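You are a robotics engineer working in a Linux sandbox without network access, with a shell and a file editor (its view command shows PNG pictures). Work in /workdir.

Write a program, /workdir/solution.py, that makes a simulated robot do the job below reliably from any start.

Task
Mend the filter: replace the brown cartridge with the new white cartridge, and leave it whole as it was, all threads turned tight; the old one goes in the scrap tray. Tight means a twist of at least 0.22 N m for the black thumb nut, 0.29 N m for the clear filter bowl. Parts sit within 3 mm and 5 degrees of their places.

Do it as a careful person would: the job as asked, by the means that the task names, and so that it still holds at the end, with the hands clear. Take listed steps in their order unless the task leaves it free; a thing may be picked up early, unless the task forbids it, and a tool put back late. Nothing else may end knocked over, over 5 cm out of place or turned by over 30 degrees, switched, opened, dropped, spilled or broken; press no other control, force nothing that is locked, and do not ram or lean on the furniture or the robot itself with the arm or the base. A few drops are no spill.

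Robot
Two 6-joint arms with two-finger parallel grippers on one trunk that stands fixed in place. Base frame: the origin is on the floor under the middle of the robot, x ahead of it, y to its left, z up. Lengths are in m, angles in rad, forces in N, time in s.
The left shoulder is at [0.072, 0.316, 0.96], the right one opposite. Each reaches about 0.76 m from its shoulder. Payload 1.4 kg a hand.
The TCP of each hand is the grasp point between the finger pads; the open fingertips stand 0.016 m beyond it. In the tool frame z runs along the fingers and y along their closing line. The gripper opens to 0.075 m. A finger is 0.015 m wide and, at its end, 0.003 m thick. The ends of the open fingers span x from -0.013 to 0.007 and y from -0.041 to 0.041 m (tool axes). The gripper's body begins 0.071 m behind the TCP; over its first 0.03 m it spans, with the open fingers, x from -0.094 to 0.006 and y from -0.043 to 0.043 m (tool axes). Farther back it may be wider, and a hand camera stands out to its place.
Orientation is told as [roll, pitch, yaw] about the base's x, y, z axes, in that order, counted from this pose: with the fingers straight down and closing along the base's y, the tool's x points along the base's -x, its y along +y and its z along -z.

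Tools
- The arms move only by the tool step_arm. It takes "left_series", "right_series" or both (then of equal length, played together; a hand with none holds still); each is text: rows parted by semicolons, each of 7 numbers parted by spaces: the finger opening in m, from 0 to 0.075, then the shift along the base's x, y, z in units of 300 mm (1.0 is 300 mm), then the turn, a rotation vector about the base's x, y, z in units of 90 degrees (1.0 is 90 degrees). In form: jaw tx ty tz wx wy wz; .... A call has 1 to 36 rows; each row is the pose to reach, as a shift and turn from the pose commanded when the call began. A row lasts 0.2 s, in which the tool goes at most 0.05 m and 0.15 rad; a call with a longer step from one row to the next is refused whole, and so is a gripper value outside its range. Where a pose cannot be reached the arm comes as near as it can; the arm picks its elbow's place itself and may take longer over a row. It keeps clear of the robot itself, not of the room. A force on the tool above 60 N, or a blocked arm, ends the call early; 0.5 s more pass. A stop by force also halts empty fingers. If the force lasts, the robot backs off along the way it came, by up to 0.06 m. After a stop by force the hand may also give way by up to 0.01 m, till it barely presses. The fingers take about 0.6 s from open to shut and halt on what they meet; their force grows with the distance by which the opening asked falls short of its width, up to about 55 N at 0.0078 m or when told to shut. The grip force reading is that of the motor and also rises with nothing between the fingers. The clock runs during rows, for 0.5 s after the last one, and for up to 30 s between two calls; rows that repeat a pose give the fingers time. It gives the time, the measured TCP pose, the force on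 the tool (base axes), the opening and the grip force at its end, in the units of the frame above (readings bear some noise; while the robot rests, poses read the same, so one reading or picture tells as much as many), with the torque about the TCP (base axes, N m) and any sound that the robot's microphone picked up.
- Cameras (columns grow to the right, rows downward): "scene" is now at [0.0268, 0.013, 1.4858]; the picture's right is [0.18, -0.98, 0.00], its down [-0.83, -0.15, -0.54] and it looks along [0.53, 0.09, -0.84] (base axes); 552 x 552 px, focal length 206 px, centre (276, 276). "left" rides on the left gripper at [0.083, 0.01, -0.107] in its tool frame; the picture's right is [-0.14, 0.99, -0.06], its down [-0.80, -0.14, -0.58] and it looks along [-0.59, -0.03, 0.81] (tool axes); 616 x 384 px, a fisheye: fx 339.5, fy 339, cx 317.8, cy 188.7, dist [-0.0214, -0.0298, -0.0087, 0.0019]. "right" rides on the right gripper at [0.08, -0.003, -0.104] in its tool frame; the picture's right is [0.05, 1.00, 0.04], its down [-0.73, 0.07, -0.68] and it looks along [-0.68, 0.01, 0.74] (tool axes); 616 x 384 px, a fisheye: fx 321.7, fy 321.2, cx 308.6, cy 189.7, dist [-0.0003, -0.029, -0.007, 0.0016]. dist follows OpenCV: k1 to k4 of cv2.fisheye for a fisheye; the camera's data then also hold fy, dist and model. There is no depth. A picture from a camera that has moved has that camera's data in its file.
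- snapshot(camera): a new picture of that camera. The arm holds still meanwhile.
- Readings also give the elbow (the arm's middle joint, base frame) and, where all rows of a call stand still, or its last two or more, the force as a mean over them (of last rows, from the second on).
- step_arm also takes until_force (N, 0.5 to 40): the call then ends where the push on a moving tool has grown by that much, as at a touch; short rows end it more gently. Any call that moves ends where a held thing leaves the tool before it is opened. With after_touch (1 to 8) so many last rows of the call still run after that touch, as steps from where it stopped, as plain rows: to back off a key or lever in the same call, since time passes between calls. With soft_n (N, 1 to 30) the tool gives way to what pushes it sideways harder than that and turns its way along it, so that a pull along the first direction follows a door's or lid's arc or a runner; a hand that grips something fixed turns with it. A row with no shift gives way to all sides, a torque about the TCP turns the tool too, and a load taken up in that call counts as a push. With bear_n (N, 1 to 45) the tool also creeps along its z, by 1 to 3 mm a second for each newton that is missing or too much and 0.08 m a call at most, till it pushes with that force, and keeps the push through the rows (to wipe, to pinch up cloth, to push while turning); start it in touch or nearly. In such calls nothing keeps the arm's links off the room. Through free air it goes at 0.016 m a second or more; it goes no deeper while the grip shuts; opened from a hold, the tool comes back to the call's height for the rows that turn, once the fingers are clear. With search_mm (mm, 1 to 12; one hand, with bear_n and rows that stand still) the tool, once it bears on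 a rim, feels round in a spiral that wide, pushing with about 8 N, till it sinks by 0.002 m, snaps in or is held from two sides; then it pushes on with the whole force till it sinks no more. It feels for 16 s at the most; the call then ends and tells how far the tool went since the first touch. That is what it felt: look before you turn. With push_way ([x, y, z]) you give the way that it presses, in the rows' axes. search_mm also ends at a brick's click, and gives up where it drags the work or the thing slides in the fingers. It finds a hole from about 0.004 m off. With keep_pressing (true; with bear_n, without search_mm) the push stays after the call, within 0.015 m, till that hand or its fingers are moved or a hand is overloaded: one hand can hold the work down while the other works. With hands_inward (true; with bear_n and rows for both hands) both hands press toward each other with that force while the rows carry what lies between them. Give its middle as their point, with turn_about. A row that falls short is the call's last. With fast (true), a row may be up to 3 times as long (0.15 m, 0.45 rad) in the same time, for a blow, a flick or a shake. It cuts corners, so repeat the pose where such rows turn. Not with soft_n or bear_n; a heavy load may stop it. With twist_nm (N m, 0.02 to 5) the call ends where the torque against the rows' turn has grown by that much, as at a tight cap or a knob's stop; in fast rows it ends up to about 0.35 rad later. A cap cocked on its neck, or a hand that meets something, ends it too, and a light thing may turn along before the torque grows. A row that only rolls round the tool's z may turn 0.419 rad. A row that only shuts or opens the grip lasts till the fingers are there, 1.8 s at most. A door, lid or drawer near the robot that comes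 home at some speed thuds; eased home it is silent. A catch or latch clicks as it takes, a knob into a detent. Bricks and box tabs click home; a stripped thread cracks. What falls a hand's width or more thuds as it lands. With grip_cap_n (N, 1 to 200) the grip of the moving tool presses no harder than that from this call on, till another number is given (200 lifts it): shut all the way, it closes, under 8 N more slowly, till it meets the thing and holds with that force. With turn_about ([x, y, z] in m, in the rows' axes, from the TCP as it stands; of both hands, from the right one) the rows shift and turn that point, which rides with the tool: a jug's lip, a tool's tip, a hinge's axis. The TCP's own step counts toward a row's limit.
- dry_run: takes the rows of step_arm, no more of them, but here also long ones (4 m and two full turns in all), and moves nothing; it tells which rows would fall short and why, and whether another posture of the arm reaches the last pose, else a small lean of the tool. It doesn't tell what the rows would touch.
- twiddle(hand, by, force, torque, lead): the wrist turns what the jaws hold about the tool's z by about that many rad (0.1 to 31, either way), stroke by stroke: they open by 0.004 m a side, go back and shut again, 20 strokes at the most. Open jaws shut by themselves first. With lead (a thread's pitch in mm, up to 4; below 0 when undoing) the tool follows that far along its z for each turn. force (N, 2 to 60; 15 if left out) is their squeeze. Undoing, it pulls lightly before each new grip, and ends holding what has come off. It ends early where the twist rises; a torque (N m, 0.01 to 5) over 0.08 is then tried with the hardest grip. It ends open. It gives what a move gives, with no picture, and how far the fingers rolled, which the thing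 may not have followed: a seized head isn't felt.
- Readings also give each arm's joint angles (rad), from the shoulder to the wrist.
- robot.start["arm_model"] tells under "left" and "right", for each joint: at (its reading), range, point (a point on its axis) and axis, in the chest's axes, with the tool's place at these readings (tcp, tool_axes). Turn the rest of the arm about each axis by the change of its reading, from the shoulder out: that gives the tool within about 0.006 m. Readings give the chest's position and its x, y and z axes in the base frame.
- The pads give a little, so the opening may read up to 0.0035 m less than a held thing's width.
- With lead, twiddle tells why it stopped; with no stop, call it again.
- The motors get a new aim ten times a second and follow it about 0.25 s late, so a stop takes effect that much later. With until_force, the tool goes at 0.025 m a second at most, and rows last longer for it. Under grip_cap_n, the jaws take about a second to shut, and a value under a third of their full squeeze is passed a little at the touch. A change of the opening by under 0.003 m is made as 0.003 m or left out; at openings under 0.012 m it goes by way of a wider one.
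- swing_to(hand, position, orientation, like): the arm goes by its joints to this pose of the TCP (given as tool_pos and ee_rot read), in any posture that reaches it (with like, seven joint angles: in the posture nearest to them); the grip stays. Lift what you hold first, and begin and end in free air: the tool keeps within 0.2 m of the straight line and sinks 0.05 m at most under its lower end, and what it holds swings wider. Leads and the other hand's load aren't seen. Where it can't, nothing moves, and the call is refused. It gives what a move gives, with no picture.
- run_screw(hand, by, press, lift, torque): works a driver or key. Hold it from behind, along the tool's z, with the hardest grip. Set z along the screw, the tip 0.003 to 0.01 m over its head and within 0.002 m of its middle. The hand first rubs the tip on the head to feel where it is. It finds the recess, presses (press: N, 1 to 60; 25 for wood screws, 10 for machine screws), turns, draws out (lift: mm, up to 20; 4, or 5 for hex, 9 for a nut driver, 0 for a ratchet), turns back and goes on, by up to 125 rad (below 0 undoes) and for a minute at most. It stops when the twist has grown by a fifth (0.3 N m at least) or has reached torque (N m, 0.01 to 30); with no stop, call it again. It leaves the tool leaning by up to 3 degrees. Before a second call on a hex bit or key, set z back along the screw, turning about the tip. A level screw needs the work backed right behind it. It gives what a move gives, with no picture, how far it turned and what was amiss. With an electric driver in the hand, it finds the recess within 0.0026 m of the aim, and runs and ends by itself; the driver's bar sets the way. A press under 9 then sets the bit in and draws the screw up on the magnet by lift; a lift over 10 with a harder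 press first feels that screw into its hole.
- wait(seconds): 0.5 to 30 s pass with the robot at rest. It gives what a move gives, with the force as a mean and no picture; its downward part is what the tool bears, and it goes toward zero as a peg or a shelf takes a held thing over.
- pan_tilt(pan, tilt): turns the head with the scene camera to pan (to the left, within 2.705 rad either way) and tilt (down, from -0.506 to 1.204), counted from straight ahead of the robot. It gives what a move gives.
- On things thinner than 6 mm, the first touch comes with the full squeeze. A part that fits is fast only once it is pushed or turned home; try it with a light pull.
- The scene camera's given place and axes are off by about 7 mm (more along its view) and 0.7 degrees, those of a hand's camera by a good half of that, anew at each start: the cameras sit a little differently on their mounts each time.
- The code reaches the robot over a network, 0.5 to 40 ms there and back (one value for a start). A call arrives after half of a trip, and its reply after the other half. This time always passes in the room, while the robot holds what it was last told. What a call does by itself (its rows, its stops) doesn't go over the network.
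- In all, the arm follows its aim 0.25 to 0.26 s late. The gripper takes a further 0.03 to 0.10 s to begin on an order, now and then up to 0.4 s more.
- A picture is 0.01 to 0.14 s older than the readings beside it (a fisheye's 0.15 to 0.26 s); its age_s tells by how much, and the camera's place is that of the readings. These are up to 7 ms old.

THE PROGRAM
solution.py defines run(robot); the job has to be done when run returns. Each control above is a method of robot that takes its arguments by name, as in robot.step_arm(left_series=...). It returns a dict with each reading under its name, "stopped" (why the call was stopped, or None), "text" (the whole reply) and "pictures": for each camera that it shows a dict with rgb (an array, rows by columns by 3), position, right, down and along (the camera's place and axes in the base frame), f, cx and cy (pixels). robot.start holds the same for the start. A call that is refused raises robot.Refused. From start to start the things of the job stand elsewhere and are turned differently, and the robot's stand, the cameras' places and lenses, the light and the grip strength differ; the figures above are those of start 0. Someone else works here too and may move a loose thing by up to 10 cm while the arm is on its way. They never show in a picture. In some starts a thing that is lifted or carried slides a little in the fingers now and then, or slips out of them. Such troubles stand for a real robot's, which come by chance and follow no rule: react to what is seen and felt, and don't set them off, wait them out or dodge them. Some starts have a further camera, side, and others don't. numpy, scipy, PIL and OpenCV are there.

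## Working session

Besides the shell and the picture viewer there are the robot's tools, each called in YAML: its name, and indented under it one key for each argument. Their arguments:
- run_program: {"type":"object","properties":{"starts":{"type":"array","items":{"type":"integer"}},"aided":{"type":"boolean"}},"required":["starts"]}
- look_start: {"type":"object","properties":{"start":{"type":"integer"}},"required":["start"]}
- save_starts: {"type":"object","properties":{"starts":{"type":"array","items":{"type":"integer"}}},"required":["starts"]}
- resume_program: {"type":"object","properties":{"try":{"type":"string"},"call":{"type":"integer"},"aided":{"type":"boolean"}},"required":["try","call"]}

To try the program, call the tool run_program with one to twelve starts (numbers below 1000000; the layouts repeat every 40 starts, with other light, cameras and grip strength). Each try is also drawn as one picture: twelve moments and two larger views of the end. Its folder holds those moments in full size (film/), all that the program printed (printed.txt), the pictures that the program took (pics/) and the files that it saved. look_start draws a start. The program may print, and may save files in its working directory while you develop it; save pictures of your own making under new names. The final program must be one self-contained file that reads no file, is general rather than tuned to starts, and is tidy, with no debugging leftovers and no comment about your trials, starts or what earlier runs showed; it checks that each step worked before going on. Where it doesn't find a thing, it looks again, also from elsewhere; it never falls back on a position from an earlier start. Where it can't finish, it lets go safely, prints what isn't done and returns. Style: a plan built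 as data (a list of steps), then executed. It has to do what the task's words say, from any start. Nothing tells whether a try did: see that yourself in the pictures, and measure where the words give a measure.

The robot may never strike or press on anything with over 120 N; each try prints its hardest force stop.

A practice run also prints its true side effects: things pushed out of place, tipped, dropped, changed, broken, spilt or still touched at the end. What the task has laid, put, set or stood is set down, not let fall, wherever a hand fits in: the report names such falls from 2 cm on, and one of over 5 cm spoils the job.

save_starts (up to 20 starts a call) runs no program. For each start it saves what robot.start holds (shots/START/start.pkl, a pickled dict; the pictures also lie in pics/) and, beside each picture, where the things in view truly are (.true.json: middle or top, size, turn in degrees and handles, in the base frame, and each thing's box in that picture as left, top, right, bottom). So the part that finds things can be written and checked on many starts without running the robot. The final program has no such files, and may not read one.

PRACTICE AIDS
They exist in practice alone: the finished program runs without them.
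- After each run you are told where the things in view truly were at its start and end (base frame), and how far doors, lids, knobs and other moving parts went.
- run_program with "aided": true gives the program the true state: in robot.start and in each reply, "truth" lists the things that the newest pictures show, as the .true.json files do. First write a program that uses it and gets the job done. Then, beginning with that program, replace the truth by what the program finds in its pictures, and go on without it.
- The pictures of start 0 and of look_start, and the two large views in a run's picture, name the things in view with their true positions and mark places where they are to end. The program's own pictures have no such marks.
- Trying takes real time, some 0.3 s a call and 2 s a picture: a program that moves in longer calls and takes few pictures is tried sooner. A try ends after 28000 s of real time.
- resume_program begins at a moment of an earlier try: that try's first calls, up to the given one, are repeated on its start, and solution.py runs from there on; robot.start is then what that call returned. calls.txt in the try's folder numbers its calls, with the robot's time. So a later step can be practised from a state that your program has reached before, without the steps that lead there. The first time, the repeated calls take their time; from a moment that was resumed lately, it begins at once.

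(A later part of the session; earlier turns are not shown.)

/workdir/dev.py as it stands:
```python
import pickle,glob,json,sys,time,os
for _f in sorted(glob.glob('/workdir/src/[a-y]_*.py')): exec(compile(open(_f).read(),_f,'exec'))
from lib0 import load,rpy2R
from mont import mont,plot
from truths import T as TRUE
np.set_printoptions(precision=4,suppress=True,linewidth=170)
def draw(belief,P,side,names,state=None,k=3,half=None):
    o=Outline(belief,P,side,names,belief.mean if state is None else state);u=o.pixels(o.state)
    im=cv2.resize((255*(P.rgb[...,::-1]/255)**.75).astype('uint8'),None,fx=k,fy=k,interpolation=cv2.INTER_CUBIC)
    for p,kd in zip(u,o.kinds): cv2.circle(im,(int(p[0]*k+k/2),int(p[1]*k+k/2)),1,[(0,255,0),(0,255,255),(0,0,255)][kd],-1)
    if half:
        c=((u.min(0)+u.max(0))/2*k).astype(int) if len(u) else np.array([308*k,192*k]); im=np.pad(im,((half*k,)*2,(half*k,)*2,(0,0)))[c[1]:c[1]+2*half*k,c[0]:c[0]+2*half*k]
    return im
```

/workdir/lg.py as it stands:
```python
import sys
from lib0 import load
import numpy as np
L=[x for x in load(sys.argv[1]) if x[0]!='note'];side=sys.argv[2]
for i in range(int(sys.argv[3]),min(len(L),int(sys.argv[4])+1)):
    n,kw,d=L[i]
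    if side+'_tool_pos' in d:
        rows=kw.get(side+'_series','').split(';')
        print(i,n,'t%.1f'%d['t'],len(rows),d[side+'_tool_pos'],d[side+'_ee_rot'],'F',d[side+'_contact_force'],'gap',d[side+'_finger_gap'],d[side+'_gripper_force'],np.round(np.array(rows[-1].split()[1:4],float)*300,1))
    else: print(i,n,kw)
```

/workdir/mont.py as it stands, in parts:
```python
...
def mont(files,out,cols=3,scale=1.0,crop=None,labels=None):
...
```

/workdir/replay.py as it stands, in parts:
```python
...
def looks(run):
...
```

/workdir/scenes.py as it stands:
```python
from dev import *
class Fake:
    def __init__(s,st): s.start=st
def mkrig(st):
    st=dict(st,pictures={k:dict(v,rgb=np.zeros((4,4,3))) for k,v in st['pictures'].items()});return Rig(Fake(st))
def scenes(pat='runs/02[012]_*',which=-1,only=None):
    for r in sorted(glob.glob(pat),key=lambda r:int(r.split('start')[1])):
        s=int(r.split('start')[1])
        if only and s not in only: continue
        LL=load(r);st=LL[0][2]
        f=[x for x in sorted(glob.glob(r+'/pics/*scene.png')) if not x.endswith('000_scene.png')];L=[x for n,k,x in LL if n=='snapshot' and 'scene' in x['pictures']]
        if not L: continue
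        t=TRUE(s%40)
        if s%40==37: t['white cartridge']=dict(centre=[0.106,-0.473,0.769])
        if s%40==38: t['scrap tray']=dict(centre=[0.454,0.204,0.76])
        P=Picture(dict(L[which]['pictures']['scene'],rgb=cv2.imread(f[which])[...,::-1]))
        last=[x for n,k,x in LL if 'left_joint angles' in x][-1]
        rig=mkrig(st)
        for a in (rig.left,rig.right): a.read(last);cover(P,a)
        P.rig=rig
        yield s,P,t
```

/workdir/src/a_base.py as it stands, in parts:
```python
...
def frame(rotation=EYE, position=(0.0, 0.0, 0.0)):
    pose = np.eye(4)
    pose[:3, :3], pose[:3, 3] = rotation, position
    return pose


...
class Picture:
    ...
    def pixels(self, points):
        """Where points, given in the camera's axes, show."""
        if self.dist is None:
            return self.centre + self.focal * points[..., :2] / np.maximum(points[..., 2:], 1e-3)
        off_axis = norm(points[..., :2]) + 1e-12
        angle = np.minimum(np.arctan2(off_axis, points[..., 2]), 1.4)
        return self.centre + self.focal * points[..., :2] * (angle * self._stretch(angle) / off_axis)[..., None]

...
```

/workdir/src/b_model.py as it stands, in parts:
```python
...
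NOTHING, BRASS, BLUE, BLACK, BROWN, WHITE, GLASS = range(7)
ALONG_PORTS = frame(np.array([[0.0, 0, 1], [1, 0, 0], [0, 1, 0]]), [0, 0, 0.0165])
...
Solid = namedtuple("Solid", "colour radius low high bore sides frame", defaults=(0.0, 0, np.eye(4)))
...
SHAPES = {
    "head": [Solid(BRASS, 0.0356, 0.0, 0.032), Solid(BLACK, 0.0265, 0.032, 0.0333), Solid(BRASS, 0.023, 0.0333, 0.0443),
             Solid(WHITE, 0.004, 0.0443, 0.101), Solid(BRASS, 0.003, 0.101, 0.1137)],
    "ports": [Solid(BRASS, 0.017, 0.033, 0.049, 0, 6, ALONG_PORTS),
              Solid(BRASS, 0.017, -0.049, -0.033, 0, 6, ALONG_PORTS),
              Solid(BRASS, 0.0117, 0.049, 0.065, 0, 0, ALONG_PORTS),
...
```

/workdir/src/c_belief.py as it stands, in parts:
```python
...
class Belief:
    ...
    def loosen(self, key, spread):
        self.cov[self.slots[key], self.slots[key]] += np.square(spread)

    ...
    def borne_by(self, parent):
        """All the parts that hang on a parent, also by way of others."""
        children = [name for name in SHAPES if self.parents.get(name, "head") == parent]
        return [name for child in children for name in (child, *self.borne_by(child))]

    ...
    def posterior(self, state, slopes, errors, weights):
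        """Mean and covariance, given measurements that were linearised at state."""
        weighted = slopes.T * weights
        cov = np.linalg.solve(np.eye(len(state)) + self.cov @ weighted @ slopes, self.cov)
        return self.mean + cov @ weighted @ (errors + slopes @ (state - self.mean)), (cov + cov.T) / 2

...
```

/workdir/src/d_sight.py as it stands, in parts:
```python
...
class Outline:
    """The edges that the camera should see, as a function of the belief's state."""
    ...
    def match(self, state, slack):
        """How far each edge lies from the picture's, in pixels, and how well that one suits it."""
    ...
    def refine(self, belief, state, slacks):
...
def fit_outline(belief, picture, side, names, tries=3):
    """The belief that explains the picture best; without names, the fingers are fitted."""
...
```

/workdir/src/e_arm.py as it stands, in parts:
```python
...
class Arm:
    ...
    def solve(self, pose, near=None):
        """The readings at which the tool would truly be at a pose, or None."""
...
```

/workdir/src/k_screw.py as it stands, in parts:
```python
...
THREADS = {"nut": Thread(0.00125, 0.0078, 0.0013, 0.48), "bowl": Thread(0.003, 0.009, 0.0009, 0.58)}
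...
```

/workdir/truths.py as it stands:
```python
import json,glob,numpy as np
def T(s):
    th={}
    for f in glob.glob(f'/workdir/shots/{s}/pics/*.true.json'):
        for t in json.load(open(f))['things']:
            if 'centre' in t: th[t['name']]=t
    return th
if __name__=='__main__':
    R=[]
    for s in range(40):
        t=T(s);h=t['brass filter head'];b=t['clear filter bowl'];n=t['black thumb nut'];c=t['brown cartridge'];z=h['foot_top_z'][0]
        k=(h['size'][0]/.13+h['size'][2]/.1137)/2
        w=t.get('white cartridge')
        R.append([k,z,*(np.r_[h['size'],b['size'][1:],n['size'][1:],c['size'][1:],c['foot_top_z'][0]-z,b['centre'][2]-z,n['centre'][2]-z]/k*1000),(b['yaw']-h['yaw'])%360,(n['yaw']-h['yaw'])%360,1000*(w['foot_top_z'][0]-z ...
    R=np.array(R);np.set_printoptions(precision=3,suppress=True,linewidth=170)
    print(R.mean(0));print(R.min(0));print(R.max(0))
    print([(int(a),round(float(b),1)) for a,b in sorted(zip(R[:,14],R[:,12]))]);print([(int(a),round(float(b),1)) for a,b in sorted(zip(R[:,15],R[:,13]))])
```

```bash
cd /workdir; grep -v "look\|stroke" runs/024_start23/out.txt | cut -c1-150; echo; grep stroke runs/024_start23/out.txt | cut -c1-95 | awk 'NR%4==0'
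```

```text
#4 t6 STEP 1 stand the filter where both hands reach it real 5 cpu 1 size 1.000 table 0.7400
#6 t9   search l head 0.58/315 0.60/382 [ 0.3912  0.2707  0.     -0.      0.     -1.5562] || head [0.396, 0.27, 0.803] y-88 t0
#14 t24   tray [ 0.3672 -0.0382] [ 0.3697 -0.0455] || [0.366, -0.041, 0.76]
#14 t24   choose_station -> [ 0.38    0.232   0.7432  0.      0.     -1.0208]
#14 t24   choose_grip head -> [-0.3731  0.    ]
#23 t37   choose_yaw head -> None
#33 t48   lower head -> 0.0001
#39 t54   search l head 0.56/312 0.57/379 [ 0.3818  0.2311 -0.     -0.      0.     -1.0283] || head [0.385, 0.226, 0.803] y-60 t0
#45 t66 STEP 2 hold the filter's head real 89 cpu 8 size 0.992 table 0.7449
#48 t75   search r head 0.61/332 0.59/415 [ 0.3794  0.2243 -0.     -0.     -0.     -1.0162] || head [0.385, 0.226, 0.803] y-60 t0
#63 t98 STEP 3 unscrew the bowl real 124 cpu 13 size 0.995 table 0.7433
#83 t164   comes_off bowl -> True
#84 t164 STEP 4 set the bowl aside real 281 cpu 17 size 0.998 table 0.7421
#84 t164   choose_parking bowl -> [0.44   0.328  0.7421]
#86 t166   choose_yaw bowl -> 1.274
#90 t173   lower bowl -> 0.0004
#94 t177 STEP 5 unscrew the thumb nut real 312 cpu 17 size 0.996 table 0.7423
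#123 t281   comes_off nut -> True
#124 t281 STEP 6 set the thumb nut aside real 537 cpu 21 size 0.995 table 0.7423
#124 t281   choose_parking nut -> [0.524  0.244  0.7423]
#126 t282   choose_yaw nut -> 1.0804
#131 t290   lower nut -> -0.0027
#135 t294 STEP 7 let go of the head real 568 cpu 22 size 0.995 table 0.7424
#142 t308 STEP 8 put the brown cartridge in the scrap tray real 585 cpu 23 size 0.995 table 0.7422
#143 t308   choose_grip old -> [-0.2303  0.    ]
#150 t322   choose_yaw old -> -0.8346
#154 t330   lower old -> 0.0006
#159 t338 STEP 9 put the white cartridge on the rod real 620 cpu 26 size 0.994 table 0.7423
#161 t341   search r new 0.65/141 [ 0.3465 -0.355   0.0097  0.      0.      0.    ] || new [0.357, -0.354, 0.784] y-68 t0
#161 t341   choose_grip new -> [-1.089  0.75 ]
#168 t353   choose_yaw new -> 0.7226
#199 t401   lower new -> 0.0012
#204 t405 STEP 10 hold the head again real 720 cpu 36 size 0.993 table 0.7426
#214 t422 STEP 11 screw the thumb nut on tight real 738 cpu 39 size 0.993 table 0.7426
#214 t422   choose_grip nut -> [1.0776 0.    ]
#259 t557   twist 0.18 lag6 -35 Tz 0.26 yaw -0.157 Ryaw -1.043
#261 t562   twist 0.21 lag6 -41 Tz 0.29 yaw -0.152 Ryaw -1.045
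#263 t566   twist 0.16 lag6 -31 Tz 0.24 yaw 1.541 Ryaw -1.048
#264 t568   twist 0.48 lag6 -65 Tz 0.56 yaw 1.377 Ryaw -1.060
#265 t569   twist 0.53 lag6 -68 Tz 0.61 yaw 1.332 Ryaw -1.066
#271 t573 STEP 12 screw the bowl on tight real 1092 cpu 52 size 0.994 table 0.7427
#271 t573   choose_grip bowl -> [0.0705 0.    ]
#315 t675   twist 0.64 lag6 -75 Tz 0.72 yaw -0.130 Ryaw -1.065
#318 t681   twist 1.09 lag6 -124 Tz 1.17 yaw 1.435 Ryaw -1.110
#319 t682   twist 1.25 lag6 -145 Tz 1.33 yaw 1.415 Ryaw -1.125
#325 t687 STEP 13 let go of the mended filter real 1355 cpu 70 size 0.993 table 0.7428
#332 t704 STEP 14 stand the filter back in its place real 1378 cpu 71 size 0.993 table 0.7427
#332 t704   choose_grip head -> [0.0828 0.    ]
#343 t721   choose_yaw head -> None
#353 t734   lower head -> -0.0008
#357 t737 STEP 15 take the hands away real 1428 cpu 76 size 0.993 table 0.7426
#358 t742 DONE head [0.398, 0.267, 0.803] y-88 t0 | nut [0.398, 0.267, 0.856] y-76 t0 | bowl [0.398, 0.267, 0.829] y8 t0 | old [0.373, -0.037, 0.78] y
real time 1431.3638937473297 cpu 76.236585321

#74 t131   stroke bowl -0.13>1.57 jaw 49.7 gap 54.3 rise 1.1 lag6 17 Tz -0.15 gf 31.7 off [-0.2
#79 t151   stroke bowl -0.13>1.57 jaw 49.7 gap 54.6 rise 2.3 lag6 18 Tz -0.16 gf 32.1 off [-0.5
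#102 t197   stroke nut -0.16>1.58 jaw 21.5 gap 25.7 rise 2.5 lag6 18 Tz -0.06 gf 31.6 off [-0.6
#107 t218   stroke nut -0.16>1.58 jaw 21.5 gap 26.0 rise 2.6 lag6 20 Tz -0.11 gf 32.7 off [-0.2
#112 t238   stroke nut -0.16>1.58 jaw 21.5 gap 26.0 rise 2.9 lag6 17 Tz -0.11 gf 32.1 off [-0.5
#117 t259   stroke nut -0.16>1.58 jaw 21.5 gap 25.7 rise 1.7 lag6 14 Tz -0.07 gf 32.4 off [-0.8
#122 t279   stroke nut -0.16>1.58 jaw 21.5 gap 25.5 rise 9.8 lag6 19 Tz -0.05 gf 32.0 off [ 5.6
#239 t475   stroke nut 1.57>-0.19 jaw 24.2 gap 26.0 rise -0.3 lag6 -16 Tz 0.10 gf 8.9 off [-2.0
#244 t495   stroke nut 1.57>-0.19 jaw 24.2 gap 26.0 rise -0.5 lag6 -17 Tz 0.05 gf 9.2 off [-2.6
#249 t516   stroke nut 1.57>-0.19 jaw 24.2 gap 26.3 rise 0.1 lag6 -14 Tz 0.09 gf 15.7 off [-2.4
#254 t536   stroke nut 1.57>-0.19 jaw 24.2 gap 26.3 rise 0.7 lag6 -20 Tz 0.07 gf 16.0 off [-2.2
#259 t557   stroke nut 1.57>-0.19 jaw 24.2 gap 25.7 rise -0.1 lag6 -35 Tz 0.26 gf 12.7 off [-2.
#306 t638   stroke bowl 1.58>-0.20 jaw 52.9 gap 54.9 rise 1.6 lag6 -17 Tz 0.15 gf 10.0 off [-2.
#311 t659   stroke bowl 1.58>-0.20 jaw 52.9 gap 54.9 rise 1.0 lag6 -19 Tz 0.09 gf 12.2 off [-2.
#317 t680   stroke bowl 1.58>1.53 jaw 0.0 gap 53.8 rise 1.2 lag6 -17 Tz 0.20 gf 53.5 off [-0.0 
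```

```bash
cd /workdir && tail -22 runs/024_start0/out.txt | cut -c1-230; echo; grep -A30 "STEP 8" runs/024_start1/out.txt | cut -c1-200; tail -5 runs/024_start1/out.txt; grep "tray \[\|station" runs/024_start[01]/out.txt
```

```text
  File "solution.py", line 1778, in set_aside
    shift_part(rig, rig.left, name, frame(EYE, choose_parking(rig, name)))
    ~~~~~~~~~~^^^^^^^^^^^^^^^^^^^^^^^^^^^^^^^^^^^^^^^^^^^^^^^^^^^^^^^^^^^^
  File "solution.py", line 1536, in shift_part
    take(rig, arm, name, goal)
    ~~~~^^^^^^^^^^^^^^^^^^^^^^
  File "solution.py", line 1488, in take
    rig.reach(arm, shifted(arm.pose, UP * lift), stride=0.012)
    ~~~~~~~~~^^^^^^^^^^^^^^^^^^^^^^^^^^^^^^^^^^^^^^^^^^^^^^^^^
  File "solution.py", line 813, in reach
    arm.learn(self.glide(arm, pose, stride, rest=3))
              ~~~~~~~~~~^^^^^^^^^^^^^^^^^^^^^^^^^^^
  File "solution.py", line 808, in glide
    return self.follow(arm, arm.path([between(start, pose, (k + 1) / count) for k in range(count)]), load, rest)
           ~~~~~~~~~~~^^^^^^^^^^^^^^^^^^^^^^^^^^^^^^^^^^^^^^^^^^^^^^^^^^^^^^^^^^^^^^^^^^^^^^^^^^^^^^^^^^^^^^^^^^
  File "solution.py", line 800, in follow
    self.play({arm: aims + aims[-1:] * rest})
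    ~~~~~~~~~^^^^^^^^^^^^^^^^^^^^^^^^^^^^^^^^
  File "solution.py", line 793, in play
    raise Trouble(stopped)
<run_path>.Trouble: stopped in row 8 (left hand): the held thing left the tool; the commanded pose is now the measured one
real time 343.3209071159363 cpu 19.682794318

#182 t409 STEP 8 put the brown cartridge in the scrap tray real 764 cpu 26 size 0.988 table 0.7348
#183 t409   choose_grip old -> [0.5802 0.    ]
#185 t414   look l head 0.56/478  [3.3 5.4 0.2] old[-0.0 -0.1] || head [0.426, 0.042, 0.791] y-73 t0
#187 t416   look l head 0.58/572  [-0.2 1.3 0.3] old[-0.0 -0.1] || head [0.426, 0.042, 0.791] y-73 t0
#190 t422   look l old 0.63/178  [-0.4 0.6 -0.0] hand [ 5.6 -0.1 -44.7 -8.0 -11.3] head [ 0.5 1.1 128.6 2.0 -14.5] || old [0.427, 0.042, 0.89] y-74 t0
#190 t422   choose_yaw old -> 0.9896
#192 t425   look l old 0.66/179  [-0.0 0.1 -0.0] hand [ 5.7 -0.0 -44.7 -9.0 -13.5] head [127.1 155.3 42.6 1.8 6.8] || old [0.546, 0.201, 0.803] y-49 t1
#194 t428   lower old -> 0.0013
#198 t432   look l old 0.63/190  [-0.1 -1.1 -2.2] || old [0.548, 0.195, 0.768] y-50 t0
#199 t436 STEP 9 put the white cartridge on the rod real 796 cpu 29 size 0.988 table 0.7351
#201 t440   search r new 0.62/142 [ 0.5703 -0.1352  0.0081  0.      0.     -0.    ] || new [0.578, -0.141, 0.772] y-168 t0
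#201 t440   choose_grip new -> [0.3123 0.3   ]
#203 t443   look r new 0.04/207 0.75/170  [-60.3 -8.8 18.5] || new [0.66, -0.131, 0.772] y-166 t0
Traceback (most recent call last):
  File "solution.py", line 1880, in run
    try: main(Log(robot))
         ~~~~^^^^^^^^^^^^
  File "solution.py", line 1965, in main
    else: step.action(rig,*step.arguments)
          ~~~~~~~~~~~^^^^^^^^^^^^^^^^^^^^^
  File "solution.py", line 1805, in fit_cartridge
    take(rig, arm, "new", on_head(belief, SEATS["new"]))
    ~~~~^^^^^^^^^^^^^^^^^^^^^^^^^^^^^^^^^^^^^^^^^^^^^^^^
  File "solution.py", line 1482, in take
    straddle(rig, arm, name, *choose_grip(rig, arm, name, goal))
    ~~~~~~~~^^^^^^^^^^^^^^^^^^^^^^^^^^^^^^^^^^^^^^^^^^^^^^^^^^^^
  File "solution.py", line 1470, in straddle
    rig.reach(arm, backed(hand(), 0.05))
    ~~~~~~~~~^^^^^^^^^^^^^^^^^^^^^^^^^^^
  File "solution.py", line 813, in reach
    arm.learn(self.glide(arm, pose, stride, rest=3))
                            ~~~~~~~~^^^^^^^^^^^^^^^^^^^^^^^^^^^^^^^^^^^^^^^^^^^^^^^^^^^^^^^^^^^^^^^
  File "solution.py", line 719, in path
    raise Trouble(f"the {self.side} hand cannot reach {np.round(pose[:3, 3], 3)}")
<run_path>.Trouble: the right hand cannot reach [ 0.594 -0.134  0.836]
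real time 804.0357868671417 cpu 30.473189948
runs/024_start0/out.txt:#14 t24   tray [0.4701 0.1325] [0.4898 0.1355] || [0.473, 0.138, 0.752]
runs/024_start0/out.txt:#14 t24   choose_station -> [0.416  0.304  0.738  0.     0.     3.0883]
runs/024_start1/out.txt:#14 t26   tray [0.5403 0.196 ] [0.5049 0.1887] || [0.524, 0.19, 0.747]
runs/024_start1/out.txt:#14 t26   choose_station -> [ 0.404   0.04    0.7339  0.      0.     -1.2705]
```

```bash
cd /workdir && awk '/STEP 9/,/STEP 13/' runs/024_start23/out.txt | grep "look\|STEP" | sed 's/||.*\(| [a-z]* \[[^|]*\)$/\1/' | cut -c1-190; python lg.py runs/024_start23 right 171 200 | cut -c1-130 | head -14
```

```text
#159 t338 STEP 9 put the white cartridge on the rod real 620 cpu 26 size 0.994 table 0.7423
#163 t346   look r new 0.61/207  [2.0 2.5 1.6] || new [0.357, -0.354, 0.784] y-68 t0
#165 t348   look r new 0.36/274 0.43/270  [-1.2 -0.4 0.1] || new [0.357, -0.354, 0.784] y-68 t0
#168 t353   look r new 0.55/218  [-0.9 -1.3 1.8] hand [-26.0 -1.5 -34.0 -18.0 773.5] head [ -32.0 -581.5 27.2 6.8 33.4] || new [0.358, -0.354, 0.803] y-68 t0
#170 t361   look r new 0.51/214  [1.0 1.6 0.4] hand [-27.1 0.3 -34.4 -9.6 776.6] head [ -4.1 1.5 137.7 15.7 4.5] || new [0.375, 0.225, 0.915] y28 t3
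#174 t368   look r head 0.42/104 0.48/103  [ 0.4 -0.4 0.1] || head [0.386, 0.226, 0.803] y-61 t0
#174 t368   look r new 0.50/216 0.57/216  [-0.0 0.0 0.0] hand [-27.2 0.4 -34.4 -7.5 778.1] head [ -0.1 0.2 123.6 4.1 1.0] || new [0.382, 0.222, 0.9] y28 t2
#175 t368   look l head 0.57/236  [-0.5 1.1 -0.0] || head [0.386, 0.226, 0.803] y-61 t0
#175 t368   look l new 0.39/66 0.77/64  [-0.8 -4.9 -0.5] hand [-29.3 -1.1 -31.1 3.6 756.7] head [ -2.1 -3.6 124.6 26.0 -8.4] || new [0.381, 0.222, 0.9] y28 t2
#182 t378   look r head 0.46/102 0.57/101  [-0.0 -2.9 -0.5] || head [0.386, 0.226, 0.803] y-61 t0
#182 t378   look r new 0.51/212  [-0.2 1.6 -0.2] hand [-28.6 0.3 -31.3 3.1 733.9] head [ -2.6 4.8 121.9 16.0 -19.5] || new [0.383, 0.228, 0.897] y27 t1
#183 t378   look l head 0.57/229  [ 1.4 1.7 -1.0] || head [0.386, 0.226, 0.803] y-61 t0
#183 t378   look l new 0.67/63  [-0.3 -0.1 -0.3] hand [-28.6 0.3 -31.1 4.1 733.8] head [ -3.3 3.8 122.8 19.3 -19.3] || new [0.384, 0.228, 0.897] y27 t1
#190 t387   look r head 0.46/114 0.48/112  [-0.6 -0.6 0.1] || head [0.386, 0.226, 0.803] y-61 t0
#190 t387   look r new 0.51/212  [-0.0 -0.0 0.0] hand [-28.6 0.3 -31.2 3.2 733.5] head [ 0.3 0.6 123.8 1.2 -2.7] || new [0.388, 0.226, 0.899] y27 t0
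#191 t387   look l head 0.58/234  [ 0.6 -0.0 -0.0] || head [0.386, 0.226, 0.803] y-61 t0
#191 t387   look l new 0.07/62 0.75/61  [-3.8 1.9 -1.5] hand [-24.5 -0.7 -30.2 14.0 739.0] head [ 2.7 1.4 127.3 5.0 8.1] || new [0.388, 0.227, 0.902] y27 t0
#196 t394   look r head 0.48/123 0.52/124  [ 1.8 -0.0 0.1] || head [0.386, 0.226, 0.803] y-61 t0
#196 t394   look r new 0.28/236 0.55/211  [2.6 1.9 2.6] hand [-26.9 1.1 -33.0 9.8 731.1] head [ -0.5 2.7 119.3 9.0 -9.9] || new [0.385, 0.225, 0.894] y27 t0
#197 t394   look l head 0.58/228  [ 0.2 0.0 -0.0] || head [0.386, 0.226, 0.803] y-61 t0
#197 t394   look l new 0.38/62 0.73/61  [-1.5 -2.9 1.0] hand [-28.6 -1.4 -31.3 12.8 742.5] head [ -0.6 -0.8 119.5 3.6 0.4] || new [0.385, 0.225, 0.894] y27 t0
#203 t405   look r head 0.56/490  [-0.5 3.0 -1.4] new[-1.3 2.8] | new [0.387, 0.227, 0.82] y27 t0
#204 t405   look l head 0.55/282  [-0.8 -0.1 -0.0] new[-1.1 2.5] | new [0.387, 0.227, 0.82] y27 t0
#204 t405 STEP 10 hold the head again real 720 cpu 36 size 0.993 table 0.7426
#207 t414   look r head 0.56/387  [ 2.4 -0.7 0.4] new[-0.9 2.2] | new [0.387, 0.227, 0.82] y27 t0
#209 t416   look r head 0.48/510 0.49/510  [-0.0 -0.7 0.5] new[-0.8 2.1] | new [0.387, 0.227, 0.82] y27 t0
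#214 t422   look r head 0.42/579 0.43/580  [-0.0 0.9 -0.1] new[-0.7 2.0] | new [0.388, 0.228, 0.82] y27 t0
#214 t422 STEP 11 screw the thumb nut on tight real 738 cpu 39 size 0.993 table 0.7426
#216 t428   look l nut 0.83/56  [0.4 0.5 0.5] || nut [0.53, 0.245, 0.754] y171 t0
#218 t430   look l nut 0.67/71  [-0.1 0.6 0.1] || nut [0.53, 0.245, 0.754] y171 t0
#222 t435   look l nut 0.81/41  [-0.4 0.2 0.4] hand [ 3.6 -0.1 -21.3 -2.2 1.4] head [145.7 18.2 15.5 -1.1 -2.0] || nut [0.531, 0.245, 0.77] y171 t0
#224 t438   look l nut 0.74/41  [-0.2 -0.0 0.3] hand [ 3.8 -0.1 -21.7 -2.8 2.6] head [ 1.4 -1.4 124.7 -1.0 -3.2] || nut [0.387, 0.225, 0.879] y-172 t0
#224 t438   look l head 0.64/374  [ 0.0 -1.1 -0.2] new[-0.7 2.0] | new [0.388, 0.228, 0.82] y27 t0
#226 t441   look l head 0.63/360  [-0.1 -0.8 -0.2] new[-0.7 1.9] | new [0.388, 0.228, 0.82] y27 t0
#226 t441   look l nut 0.80/41  [-0.0 0.0 0.1] hand [ 3.8 -0.1 -21.8 -4.0 1.9] head [ -0.5 -0.6 118.1 -0.2 1.2] || nut [0.386, 0.225, 0.873] y-161 t0
#227 t441   look r head 0.45/581 0.46/581  [ 0.1 -0.0 -0.1] new[-0.7 1.9] | new [0.388, 0.228, 0.82] y27 t0
#227 t441   look r nut 0.75/30  [-0.2 0.3 -1.6] hand [ 3.2 -0.1 -20.8 1.3 5.6] head [ -0.6 -1.4 119.4 -3.7 6.1] || nut [0.386, 0.225, 0.873] y-161 t0
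#230 t445   look l head 0.65/370  [-0.0 0.1 -0.0] new[-0.7 1.8] | new [0.388, 0.228, 0.82] y27 t0
#230 t445   look l nut 0.76/41  [-0.0 0.0 0.1] hand [ 3.1 -0.1 -20.8 1.3 7.8] head [ -0.1 -0.0 117.7 -0.4 -0.7] || nut [0.387, 0.226, 0.871] y-161 t1
#231 t445   look r head 0.46/580 0.47/580  [ 0.0 0.0 -0.1] new[-0.6 1.8] | new [0.388, 0.228, 0.82] y27 t0
#231 t445   look r nut 0.75/36  [ 0.0 -0.0 0.1] hand [ 3.3 -0.1 -21.0 2.1 4.3] head [ -0.1 0.1 117.6 3.2 0.0] || nut [0.387, 0.226, 0.871] y-161 t1
#234 t453   look l nut 0.79/41  [-0.2 -0.0 0.2] hand [ 3.4 -0.1 -21.2 2.6 5.7] head [ 0.3 2.0 107.3 -0.7 6.5] || nut [0.387, 0.227, 0.862] y99 t0
#234 t453   look l head 0.59/381  [1.0 1.1 0.4] new[-0.6 1.8] | new [0.387, 0.228, 0.82] y27 t0
#235 t453   look r head 0.46/557 0.47/558  [-0.7 0.1 -0.2] new[-0.6 1.8] | new [0.387, 0.228, 0.82] y27 t0
#235 t453   look r nut 0.46/39 0.57/35  [0.3 1.4 0.7] hand [ 4.3 1.2 -21.0 -3.7 -9.6] head [ 2.0 2.0 108.0 -11.9 -9.5] || nut [0.387, 0.227, 0.862] y99 t0
#240 t475   look l head 0.60/425  [ 0.9 -0.1 0.1] new[-0.6 1.7] nut[108.3] | nut [0.386, 0.228, 0.861] y69 t0
#245 t495   look l head 0.61/425  [1.6 0.2 0.2] new[-0.6 1.7] nut[107.3] | nut [0.384, 0.228, 0.86] y40 t0
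#250 t516   look l head 0.59/427  [1.1 0.7 0.1] new[-0.6 1.7] nut[106.1] | nut [0.383, 0.229, 0.858] y15 t0
#255 t536   look l head 0.57/431  [1.2 0.6 0.1] new[-0.6 1.7] nut[105.0] | nut [0.382, 0.229, 0.857] y-12 t0
#260 t557   look l head 0.53/430  [1.2 0.5 0.0] new[-0.6 1.7] nut[103.6] | nut [0.38, 0.23, 0.856] y-23 t0
#262 t562   look l head 0.51/451  [ 1.1 0.4 -0.0] new[-0.6 1.7] nut[103.6] | nut [0.38, 0.23, 0.856] y-41 t0
#270 t573   look l head 0.62/398  [-1.3 -3.1 -0.3] new[-0.6 1.7] nut[103.6] | nut [0.382, 0.231, 0.856] y-51 t0
#271 t573   look r head 0.45/631 0.46/632  [-2.2 0.7 1.0] new[-0.6 1.7] nut[104.0] | nut [0.382, 0.231, 0.856] y-51 t0
#271 t573 STEP 12 screw the bowl on tight real 1092 cpu 52 size 0.994 table 0.7427
#273 t579   look l bowl 0.58/172  [ 1.4 -0.9 0.3] || bowl [0.446, 0.327, 0.796] y-164 t0
#277 t584   look l bowl 0.52/212  [-0.7 -0.0 -0.3] || bowl [0.446, 0.327, 0.796] y-164 t0
#283 t591   look l bowl 0.59/203  [-0.1 0.3 0.1] hand [ 3.2 -0.3 -77.0 -1.7 7.4] head [61.9 97.2 15.4 -1.7 14.2] || bowl [0.445, 0.327, 0.812] y-164 t0
#285 t598   look l bowl 0.63/198  [-0.1 -0.1 -0.1] hand [ 3.1 -0.4 -76.9 -0.4 10.6] head [ -0.0 -0.7 131.4 -5.3 3.2] || bowl [0.382, 0.229, 0.928] y-88 t0
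#285 t598   look l head 0.55/304  [-0.0 -0.2 -0.1] new[-0.6 1.7] nut[104.0] | nut [0.382, 0.231, 0.856] y-51 t0
#287 t599   look l head 0.54/308  [0.3 0.7 0.1] new[-0.6 1.7] nut[104.0] | nut [0.382, 0.231, 0.856] y-51 t0
#287 t599   look l bowl 0.64/197  [-0.0 0.0 -0.1] hand [ 3.0 -0.4 -76.8 -0.2 12.6] head [ 0.4 1.0 124.9 2.8 0.0] || bowl [0.382, 0.23, 0.922] y-89 t1
#288 t599   look r head 0.45/635 0.46/630  [-0.1 -0.3 0.2] new[-0.6 1.7] nut[104.1] | nut [0.382, 0.231, 0.856] y-51 t0
#288 t599   look r bowl 0.92/28  [ 0.5 0.8 -1.8] hand [ 2.3 -0.3 -75.4 2.4 27.0] head [ 0.2 0.1 126.9 -10.9 4.7] || bowl [0.382, 0.23, 0.922] y-89 t1
#292 t606   look l head 0.44/387 0.44/387  [-0.4 1.0 0.2] new[-0.6 1.7] nut[104.0] | nut [0.382, 0.231, 0.856] y-51 t0
#292 t606   look l bowl 0.32/141 0.51/147  [-0.1 -0.9 3.3] hand [ 1.5 -0.1 -78.7 25.4 47.8] head [ 0.9 -1.7 47.3 -24.6 15.9] || bowl [0.383, 0.229, 0.841] y-77 t2
#293 t606   look r head 0.47/475 0.48/475  [ 0.0 0.2 -0.0] new[-0.6 1.7] nut[104.1] | nut [0.382, 0.231, 0.856] y-51 t0
#293 t606   look r bowl 0.44/173 0.47/171  [-0.1 -0.6 1.6] hand [ 1.7 -0.2 -80.3 23.9 53.5] head [ 0.9 -1.5 45.7 -30.5 14.3] || bowl [0.383, 0.229, 0.841] y-77 t2
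#299 t616   look l head 0.47/384 0.47/388  [ 0.1 -0.1 -0.0] new[-0.6 1.7] nut[104.1] | nut [0.382, 0.231, 0.856] y-51 t0
#299 t616   look l bowl 0.48/141 0.51/142  [-0.1 -0.0 0.1] hand [ 1.8 -0.2 -80.3 23.0 52.6] head [ 0.1 -0.3 50.4 0.6 -1.6] || bowl [0.381, 0.228, 0.845] y-77 t4
#300 t616   look r head 0.49/477 0.49/479  [-0.0 0.0 0.0] new[-0.6 1.7] nut[104.1] | nut [0.382, 0.231, 0.856] y-51 t0
#300 t616   look r bowl 0.44/169 0.45/171  [-0.0 -0.0 0.1] hand [ 1.8 -0.2 -80.4 23.3 53.2] head [ 0.1 -0.3 50.3 -0.0 -1.3] || bowl [0.381, 0.228, 0.845] y-77 t4
#303 t626   look l bowl 0.54/139  [1.5 0.6 0.4] hand [ 0.4 0.4 -80.9 22.7 52.3] head [-1.3 0.7 40.1 9.1 -2.3] || bowl [0.381, 0.231, 0.836] y-180 t1
#303 t626   look l head 0.40/421 0.41/418  [2.2 0.0 0.9] new[-0.6 1.7] nut[104.1] | nut [0.381, 0.231, 0.856] y-50 t1
#304 t626   look r head 0.43/480 0.43/479  [-0.5 0.2 0.2] new[-0.6 1.6] nut[104.1] | nut [0.381, 0.231, 0.856] y-50 t1
#304 t626   look r bowl 0.35/148 0.47/143  [ 1.1 0.6 -1.1] hand [ -1.5 -0.9 -79.3 -12.1 85.2] head [ -1.3 -0.6 42.8 -19.5 32.2] || bowl [0.381, 0.231, 0.836] y-180 t1
#309 t648   look l head 0.47/533 0.47/533  [ 0.8 -0.3 0.3] new[-0.6 1.6] nut[104.0] bowl[39.6] | bowl [0.38, 0.231, 0.833] y147 t0
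#314 t669   look l head 0.46/538 0.46/538  [ 0.8 -0.2 0.2] new[-0.6 1.6] nut[104.0] bowl[36.5] | bowl [0.38, 0.231, 0.829] y113 t0
#316 t675   look l head 0.47/546 0.47/548  [-2.7 0.0 0.1] new[-0.6 1.6] nut[104.0] bowl[35.8] | bowl [0.382, 0.231, 0.829] y33 t0
#324 t687   look l head 0.50/456  [ 0.0 -6.0 -0.0] new[-0.6 1.6] nut[104.0] bowl[35.8] | bowl [0.389, 0.23, 0.829] y31 t0
#325 t687   look r head 0.42/675 0.42/672  [ 2.0 -0.4 0.4] new[-0.6 1.6] nut[104.0] bowl[35.8] | bowl [0.389, 0.23, 0.829] y31 t0
#325 t687 STEP 13 let go of the mended filter real 1355 cpu 70 size 0.993 table 0.7428
171 step_arm t364.6 1 [0.3747, 0.2306, 0.9401] [0.079, -0.827, 0.681] F [1.6, 2.6, 1.7] gap 0.0367 15.9 []
172 step_arm t366.2 5 [0.3831, 0.2269, 0.9239] [0.047, -0.822, 0.694] F [-2.6, -1.9, 1.9] gap 0.0367 16.8 [  8.3  -6.4 -31.2]
173 step_arm t367.5 4 [0.3788, 0.2298, 0.9242] [0.058, -0.82, 0.7] F [-1.1, -1.2, 1.3] gap 0.0367 16.1 [-11.6   7.4   1.3]
174 snapshot {'camera': 'right'}
175 snapshot {'camera': 'left'}
176 step_arm t370.6 4 [0.3814, 0.2325, 0.9209] [0.033, -0.799, 0.713] F [-6.0, -13.0, -2.2] gap 0.0367 16.0 [5.6 2.  0.9]
177 step_arm t372.1 4 [0.3819, 0.2324, 0.9196] [0.029, -0.791, 0.714] F [-3.8, -6.3, -0.8] gap 0.0367 16.3 [ 1.1 -0.7 -1.5]
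178 step_arm t373.5 4 [0.3809, 0.2359, 0.9217] [0.035, -0.803, 0.712] F [-2.3, -4.6, -1.2] gap 0.0367 16.2 [-0.6  5.4 12.2]
179 step_arm t375.0 4 [0.3827, 0.2322, 0.9201] [0.03, -0.792, 0.712] F [0.6, 0.3, 0.5] gap 0.0367 16.2 [ 4.2 -8.9 -3.9]
180 step_arm t376.3 4 [0.3822, 0.2327, 0.9204] [0.029, -0.792, 0.714] F [-4.7, -6.9, -1.9] gap 0.0367 16.5 [0.1 6.1 3.7]
181 step_arm t377.6 4 [0.3831, 0.2343, 0.9221] [0.035, -0.803, 0.709] F [5.3, 10.3, 1.6] gap 0.0367 16.2 [-0.5 -0.8  8.8]
182 snapshot {'camera': 'right'}
183 snapshot {'camera': 'left'}
184 step_arm t380.1 4 [0.3872, 0.2316, 0.9171] [0.035, -0.771, 0.708] F [-6.6, -10.4, -2.3] gap 0.0367 16.2 [  4.1  -4.3 -21.3]
```

View /workdir/runs/024_start23/film.png

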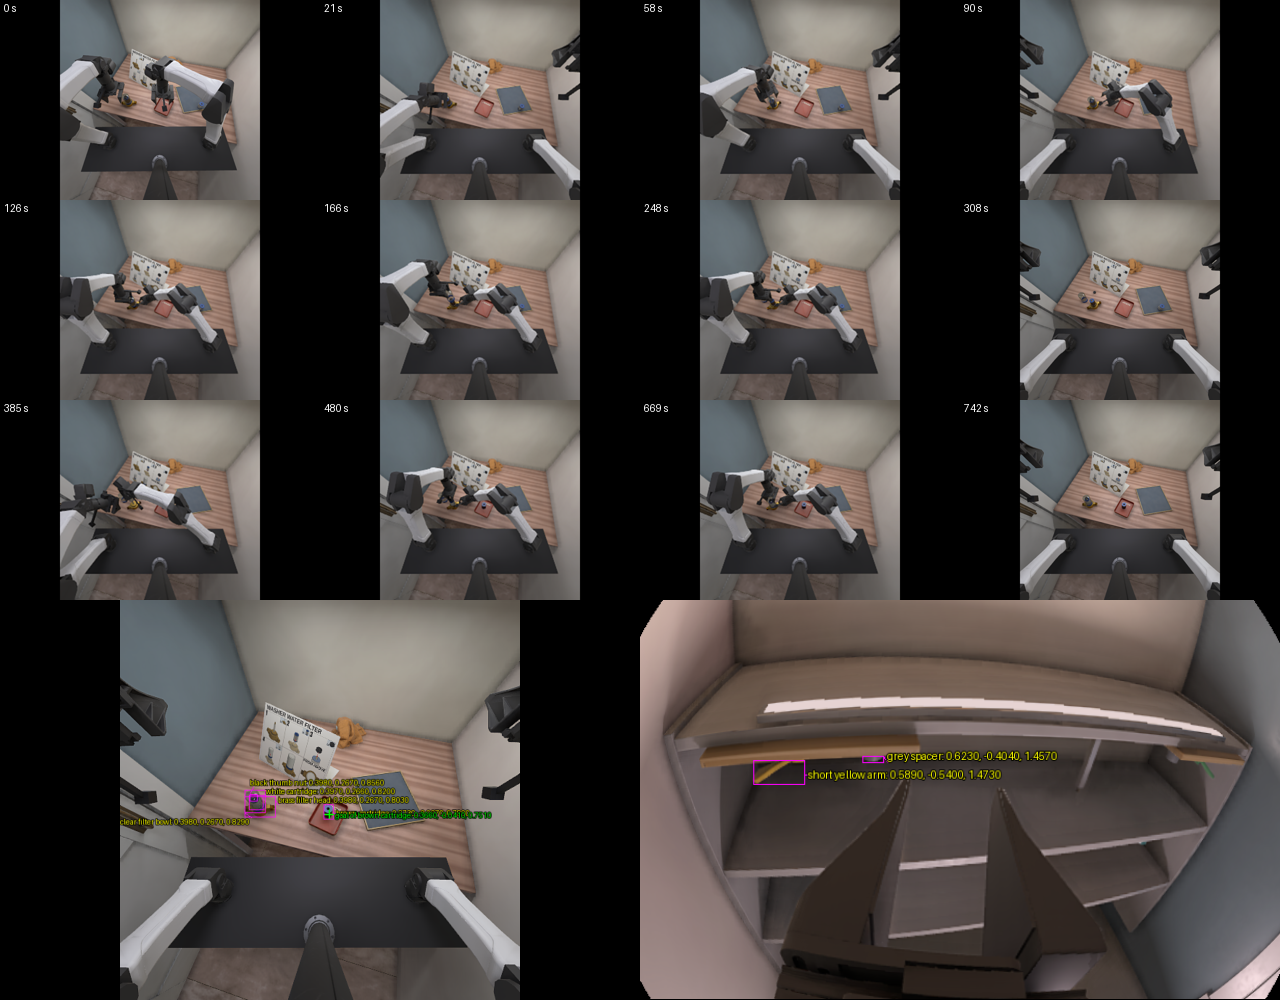

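```bash
cd /workdir && python -c "
from mont import mont
mont(['runs/024_start23/fit0%d.jpg'%n for n in (287,292,293,300,190,191)],'v/a.png',3,0.8,crop=(250,0,1000,700))"
```

```text
(no output)
```

View /workdir/v/a.png

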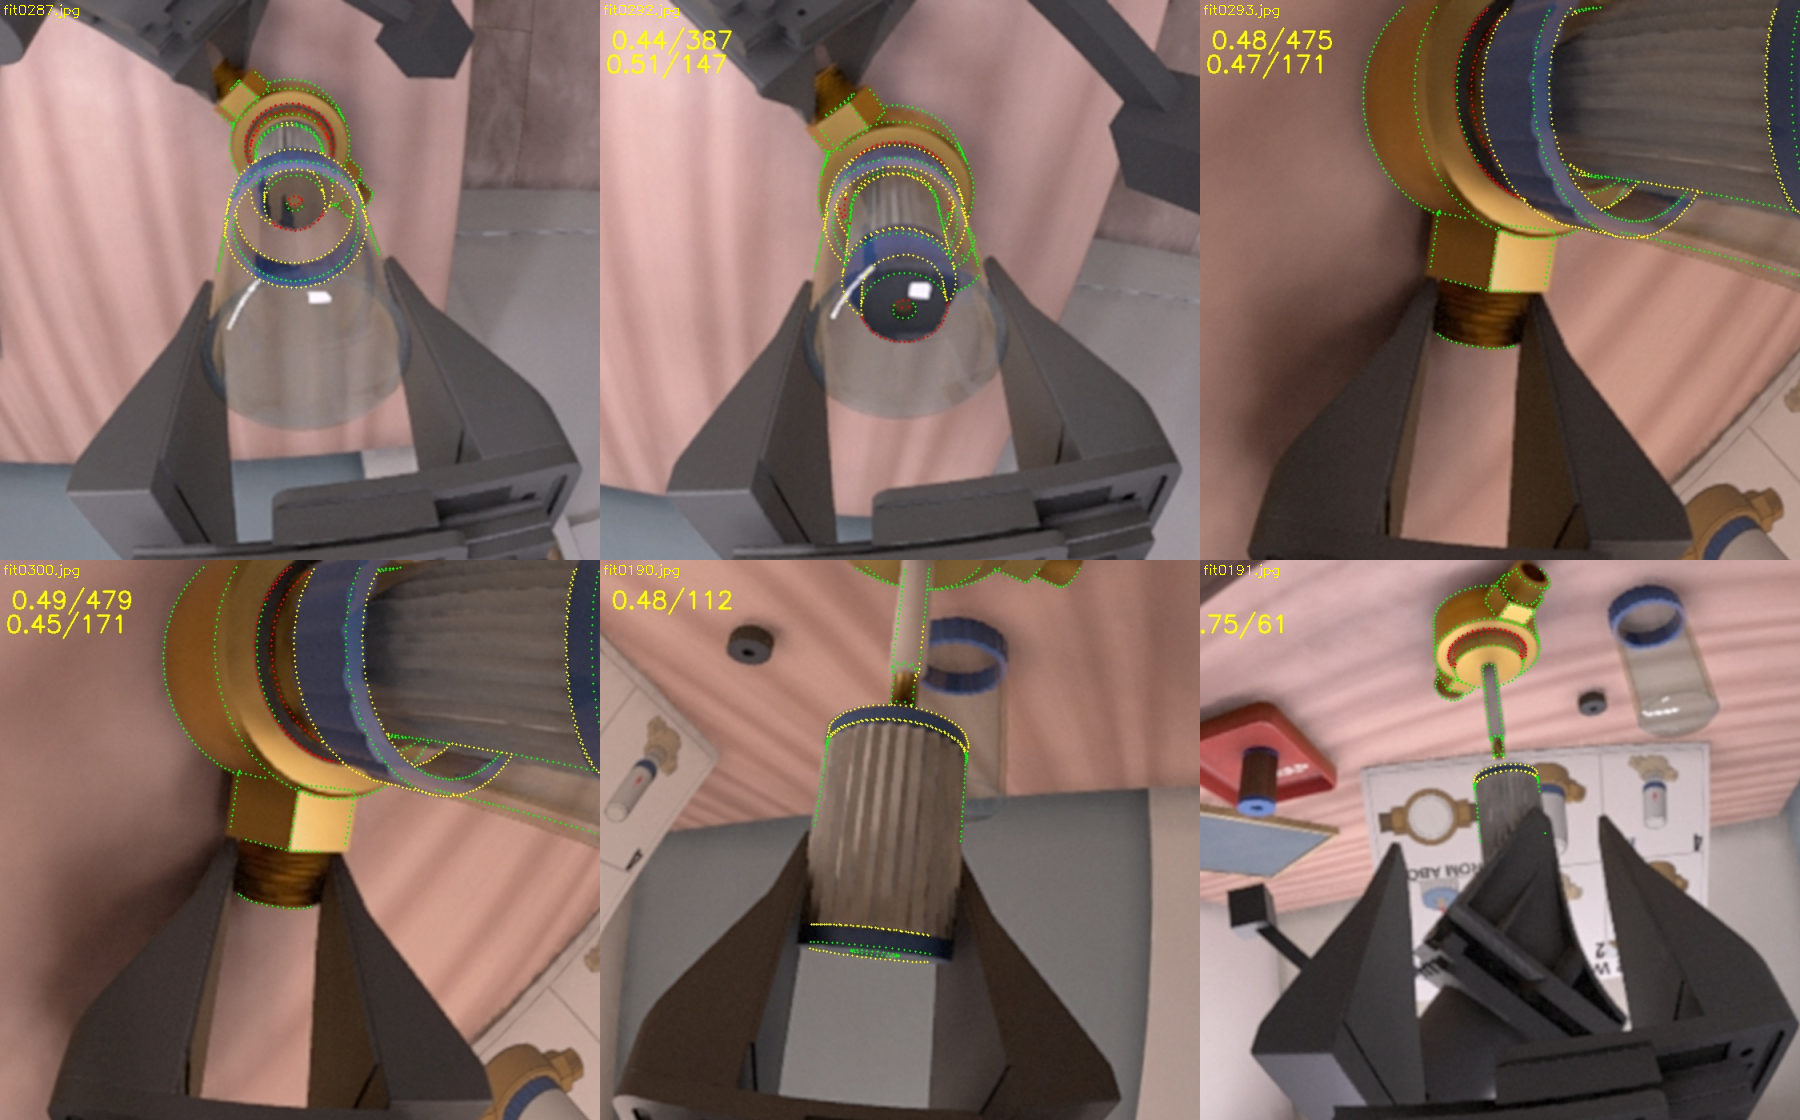

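```bash
cd /workdir && cat > tune.py <<'E'
from replay import *
import dev
D0=dict(body_r=.0356,body_h=.032,gask_r=.0265,gask_t=.0333,boss_r=.023,boss_t=.0443,tube_r=.004,tube_t=.101,hex_r=.017,hex_o=.049,nip_r=.0117,nip_o=.065,port_z=.0165,
 cap_r=.0192,cap_t=.004,cap_b=.006,pap_r=.0188,nc_r=.009,nc_t=.004,nut_r=.0133,nut_b=.0035,col_r=.0284,col_h=.015,col_b=.025,gl_r=.0274,nut_h=.0145,car_h=.0578)
def setd(v):
    d=type('d',(),dict(zip(D0,v)));AP=frame(ALONG_PORTS[:3,:3],[0,0,d.port_z])
    car=lambda c:[Solid(BLUE,d.cap_r,0,d.cap_t,d.cap_b),Solid(c,d.pap_r,d.cap_t,d.car_h-d.cap_t),Solid(BLUE,d.cap_r,d.car_h-d.cap_t,d.car_h,d.cap_b)]
    SHAPES.update(head=[Solid(BRASS,d.body_r,0,d.body_h),Solid(BLACK,d.gask_r,d.body_h,d.gask_t),Solid(BRASS,d.boss_r,d.gask_t,d.boss_t),Solid(WHITE,d.tube_r,d.boss_t,d.tube_t),Solid(BRASS,.003,d.tube_t,.1137)],
     ports=[Solid(BRASS,d.hex_r,.033,d.hex_o,0,6,AP),Solid(BRASS,d.hex_r,-d.hex_o,-.033,0,6,AP),Solid(BRASS,d.nip_r,d.hex_o,d.nip_o,0,0,AP),Solid(BRASS,d.nip_r,-d.nip_o,-d.hex_o,0,0,AP)],
     old=car(BROWN),new=car(WHITE),nut=[Solid(BLACK,d.nc_r,0,d.nc_t),Solid(BLACK,d.nut_r,d.nc_t,d.nut_h,d.nut_b)],bowl=[Solid(BLUE,d.col_r,0,d.col_h,d.col_b),Solid(GLASS,d.gl_r,d.col_h,.093)])
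C=[]
for run in sys.argv[1:]:
    for i,(kw,get,T) in enumerate(looks(run)):
        if kw['kind']!='look' or i%2 and kw['name']=='head' and kw['side']=='left': continue
        rig,P=get();B=deepcopy(rig.belief);n=kw['name'];B.loosen(n,[.001,.001,.001,.008,.008,.01]);B.loosen('size',.004)
        for k in B.borne_by(n):
            if k in THREADS: B.loosen(k,[0,0,.002,0,0,0])
        names=[n,*B.borne_by(n)];f=fit_outline(B,P,kw['side'],names)
        C.append([B,P,kw['side'],names,f.mean,run])
v0=np.array(list(D0.values()));v=v0.copy();print(len(C))
for it,sl in enumerate((3,3,2,2,1.5,1,1)):
    H=np.eye(len(v))/.002**2;g=H@(v0-v);sc=[]
    for c in C:
        B,P,side,names,s,run=c;setd(v)
        f=Outline(B,P,side,names,s).refine(B,s,(sl,sl));s=c[4]=f.mean;o=Outline(B,P,side,names,s);sc.append(o.refine(B,s,(1,.8)).score)
        e,su=o.match(s,sl);w=o.worth*su/(1+(e/sl)**2)**2/1.5**2;S=np.einsum('ni,nis->ns',o.normals,o.flow);u=o.pixels(s);D=np.zeros((len(e),len(v)))
        for j in range(len(v)):
            setd(v+1e-8*np.eye(len(v))[j]);u2=Outline(B,P,side,names,s).pixels(s)
            if u2.shape==u.shape: D[:,j]=((u2-u)*o.normals).sum(1)/1e-8
        cov=B.posterior(s,S,e,w)[1];e=e+S@(s-B.mean);A=D.T*w;A=A-(A@S)@cov@(S.T*w)
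        H+=A@D;g+=A@e
    v=v+np.linalg.solve(H,g);print(it,np.mean(sc),np.percentile(sc,10),flush=True)
for k,a,b,s in zip(D0,v0,v,np.sqrt(np.diag(np.linalg.inv(H)))): print(k,'%.1f -> %.2f +-%.2f'%(a*1e3,b*1e3,s*1e3),end='; ')
E
time OMP_NUM_THREADS=1 timeout 570 python tune.py runs/024_start23 > v/t1.txt & time OMP_NUM_THREADS=1 timeout 570 python tune.py runs/024_start1 runs/024_start0 > v/t2.txt; wait; cat v/t1.txt; echo; cat v/t2.txt
```

```text
100
0 0.5870698544217533 0.4701166241438392
1 0.6422101806277799 0.5111958484704929
2 0.6606829538235155 0.5349816955522072
3 0.663471588446263 0.5421110235883291
4 0.6654637138856324 0.5431987945246196

51
0 0.5783022744691014 0.5152569328734332
1 0.630046289100835 0.5754765964780371
2 0.6393240701196058 0.5744408648655739
3 0.644965807715123 0.5766232118801419
4 0.6475175789248194 0.5776589342086694
5 0.6477707813280822 0.5757680699050237
6 0.6453493871202273 0.5782588290923936
body_r 35.6 -> 34.23 +-0.06; body_h 32.0 -> 33.07 +-0.15; gask_r 26.5 -> 27.19 +-0.08; gask_t 33.3 -> 33.05 +-0.23; boss_r 23.0 -> 22.05 +-0.08; boss_t 44.3 -> 43.80 +-0.31; tube_r 4.0 -> 4.61 +-0.29; tube_t 101.0 -> 101.21 +-0.38; hex_r 17.0 -> 17.94 +-0.05; hex_o 49.0 -> 48.42 +-0.08; nip_r 11.7 -> 12.29 +-0.06; nip_o 65.0 -> 64.51 +-0.10; port_z 16.5 -> 15.52 +-0.15; cap_r 19.2 -> 19.25 +-0.04; cap_t 4.0 -> 5.39 +-0.08; cap_b 6.0 -> 7.03 +-0.13; pap_r 18.8 -> 19.21 +-0.04; nc_r 9.0 -> 9.68 +-0.40; nc_t 4.0 -> 3.68 +-0.27; nut_r 13.3 -> 13.35 +-0.04; nut_b 3.5 -> 4.00 +-0.08; col_r 28.4 -> 28.31 +-0.05; col_h 15.0 -> 15.02 +-0.14; col_b 25.0 -> 24.46 +-0.05; gl_r 27.4 -> 27.91 +-0.06; nut_h 14.5 -> 14.00 +-0.25; car_h 57.8 -> 58.00 +-0.13; 
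real	7m35.800s
user	7m31.756s
sys	0m0.516s

real	9m30.014s
user	9m26.864s
sys	0m0.629s
```

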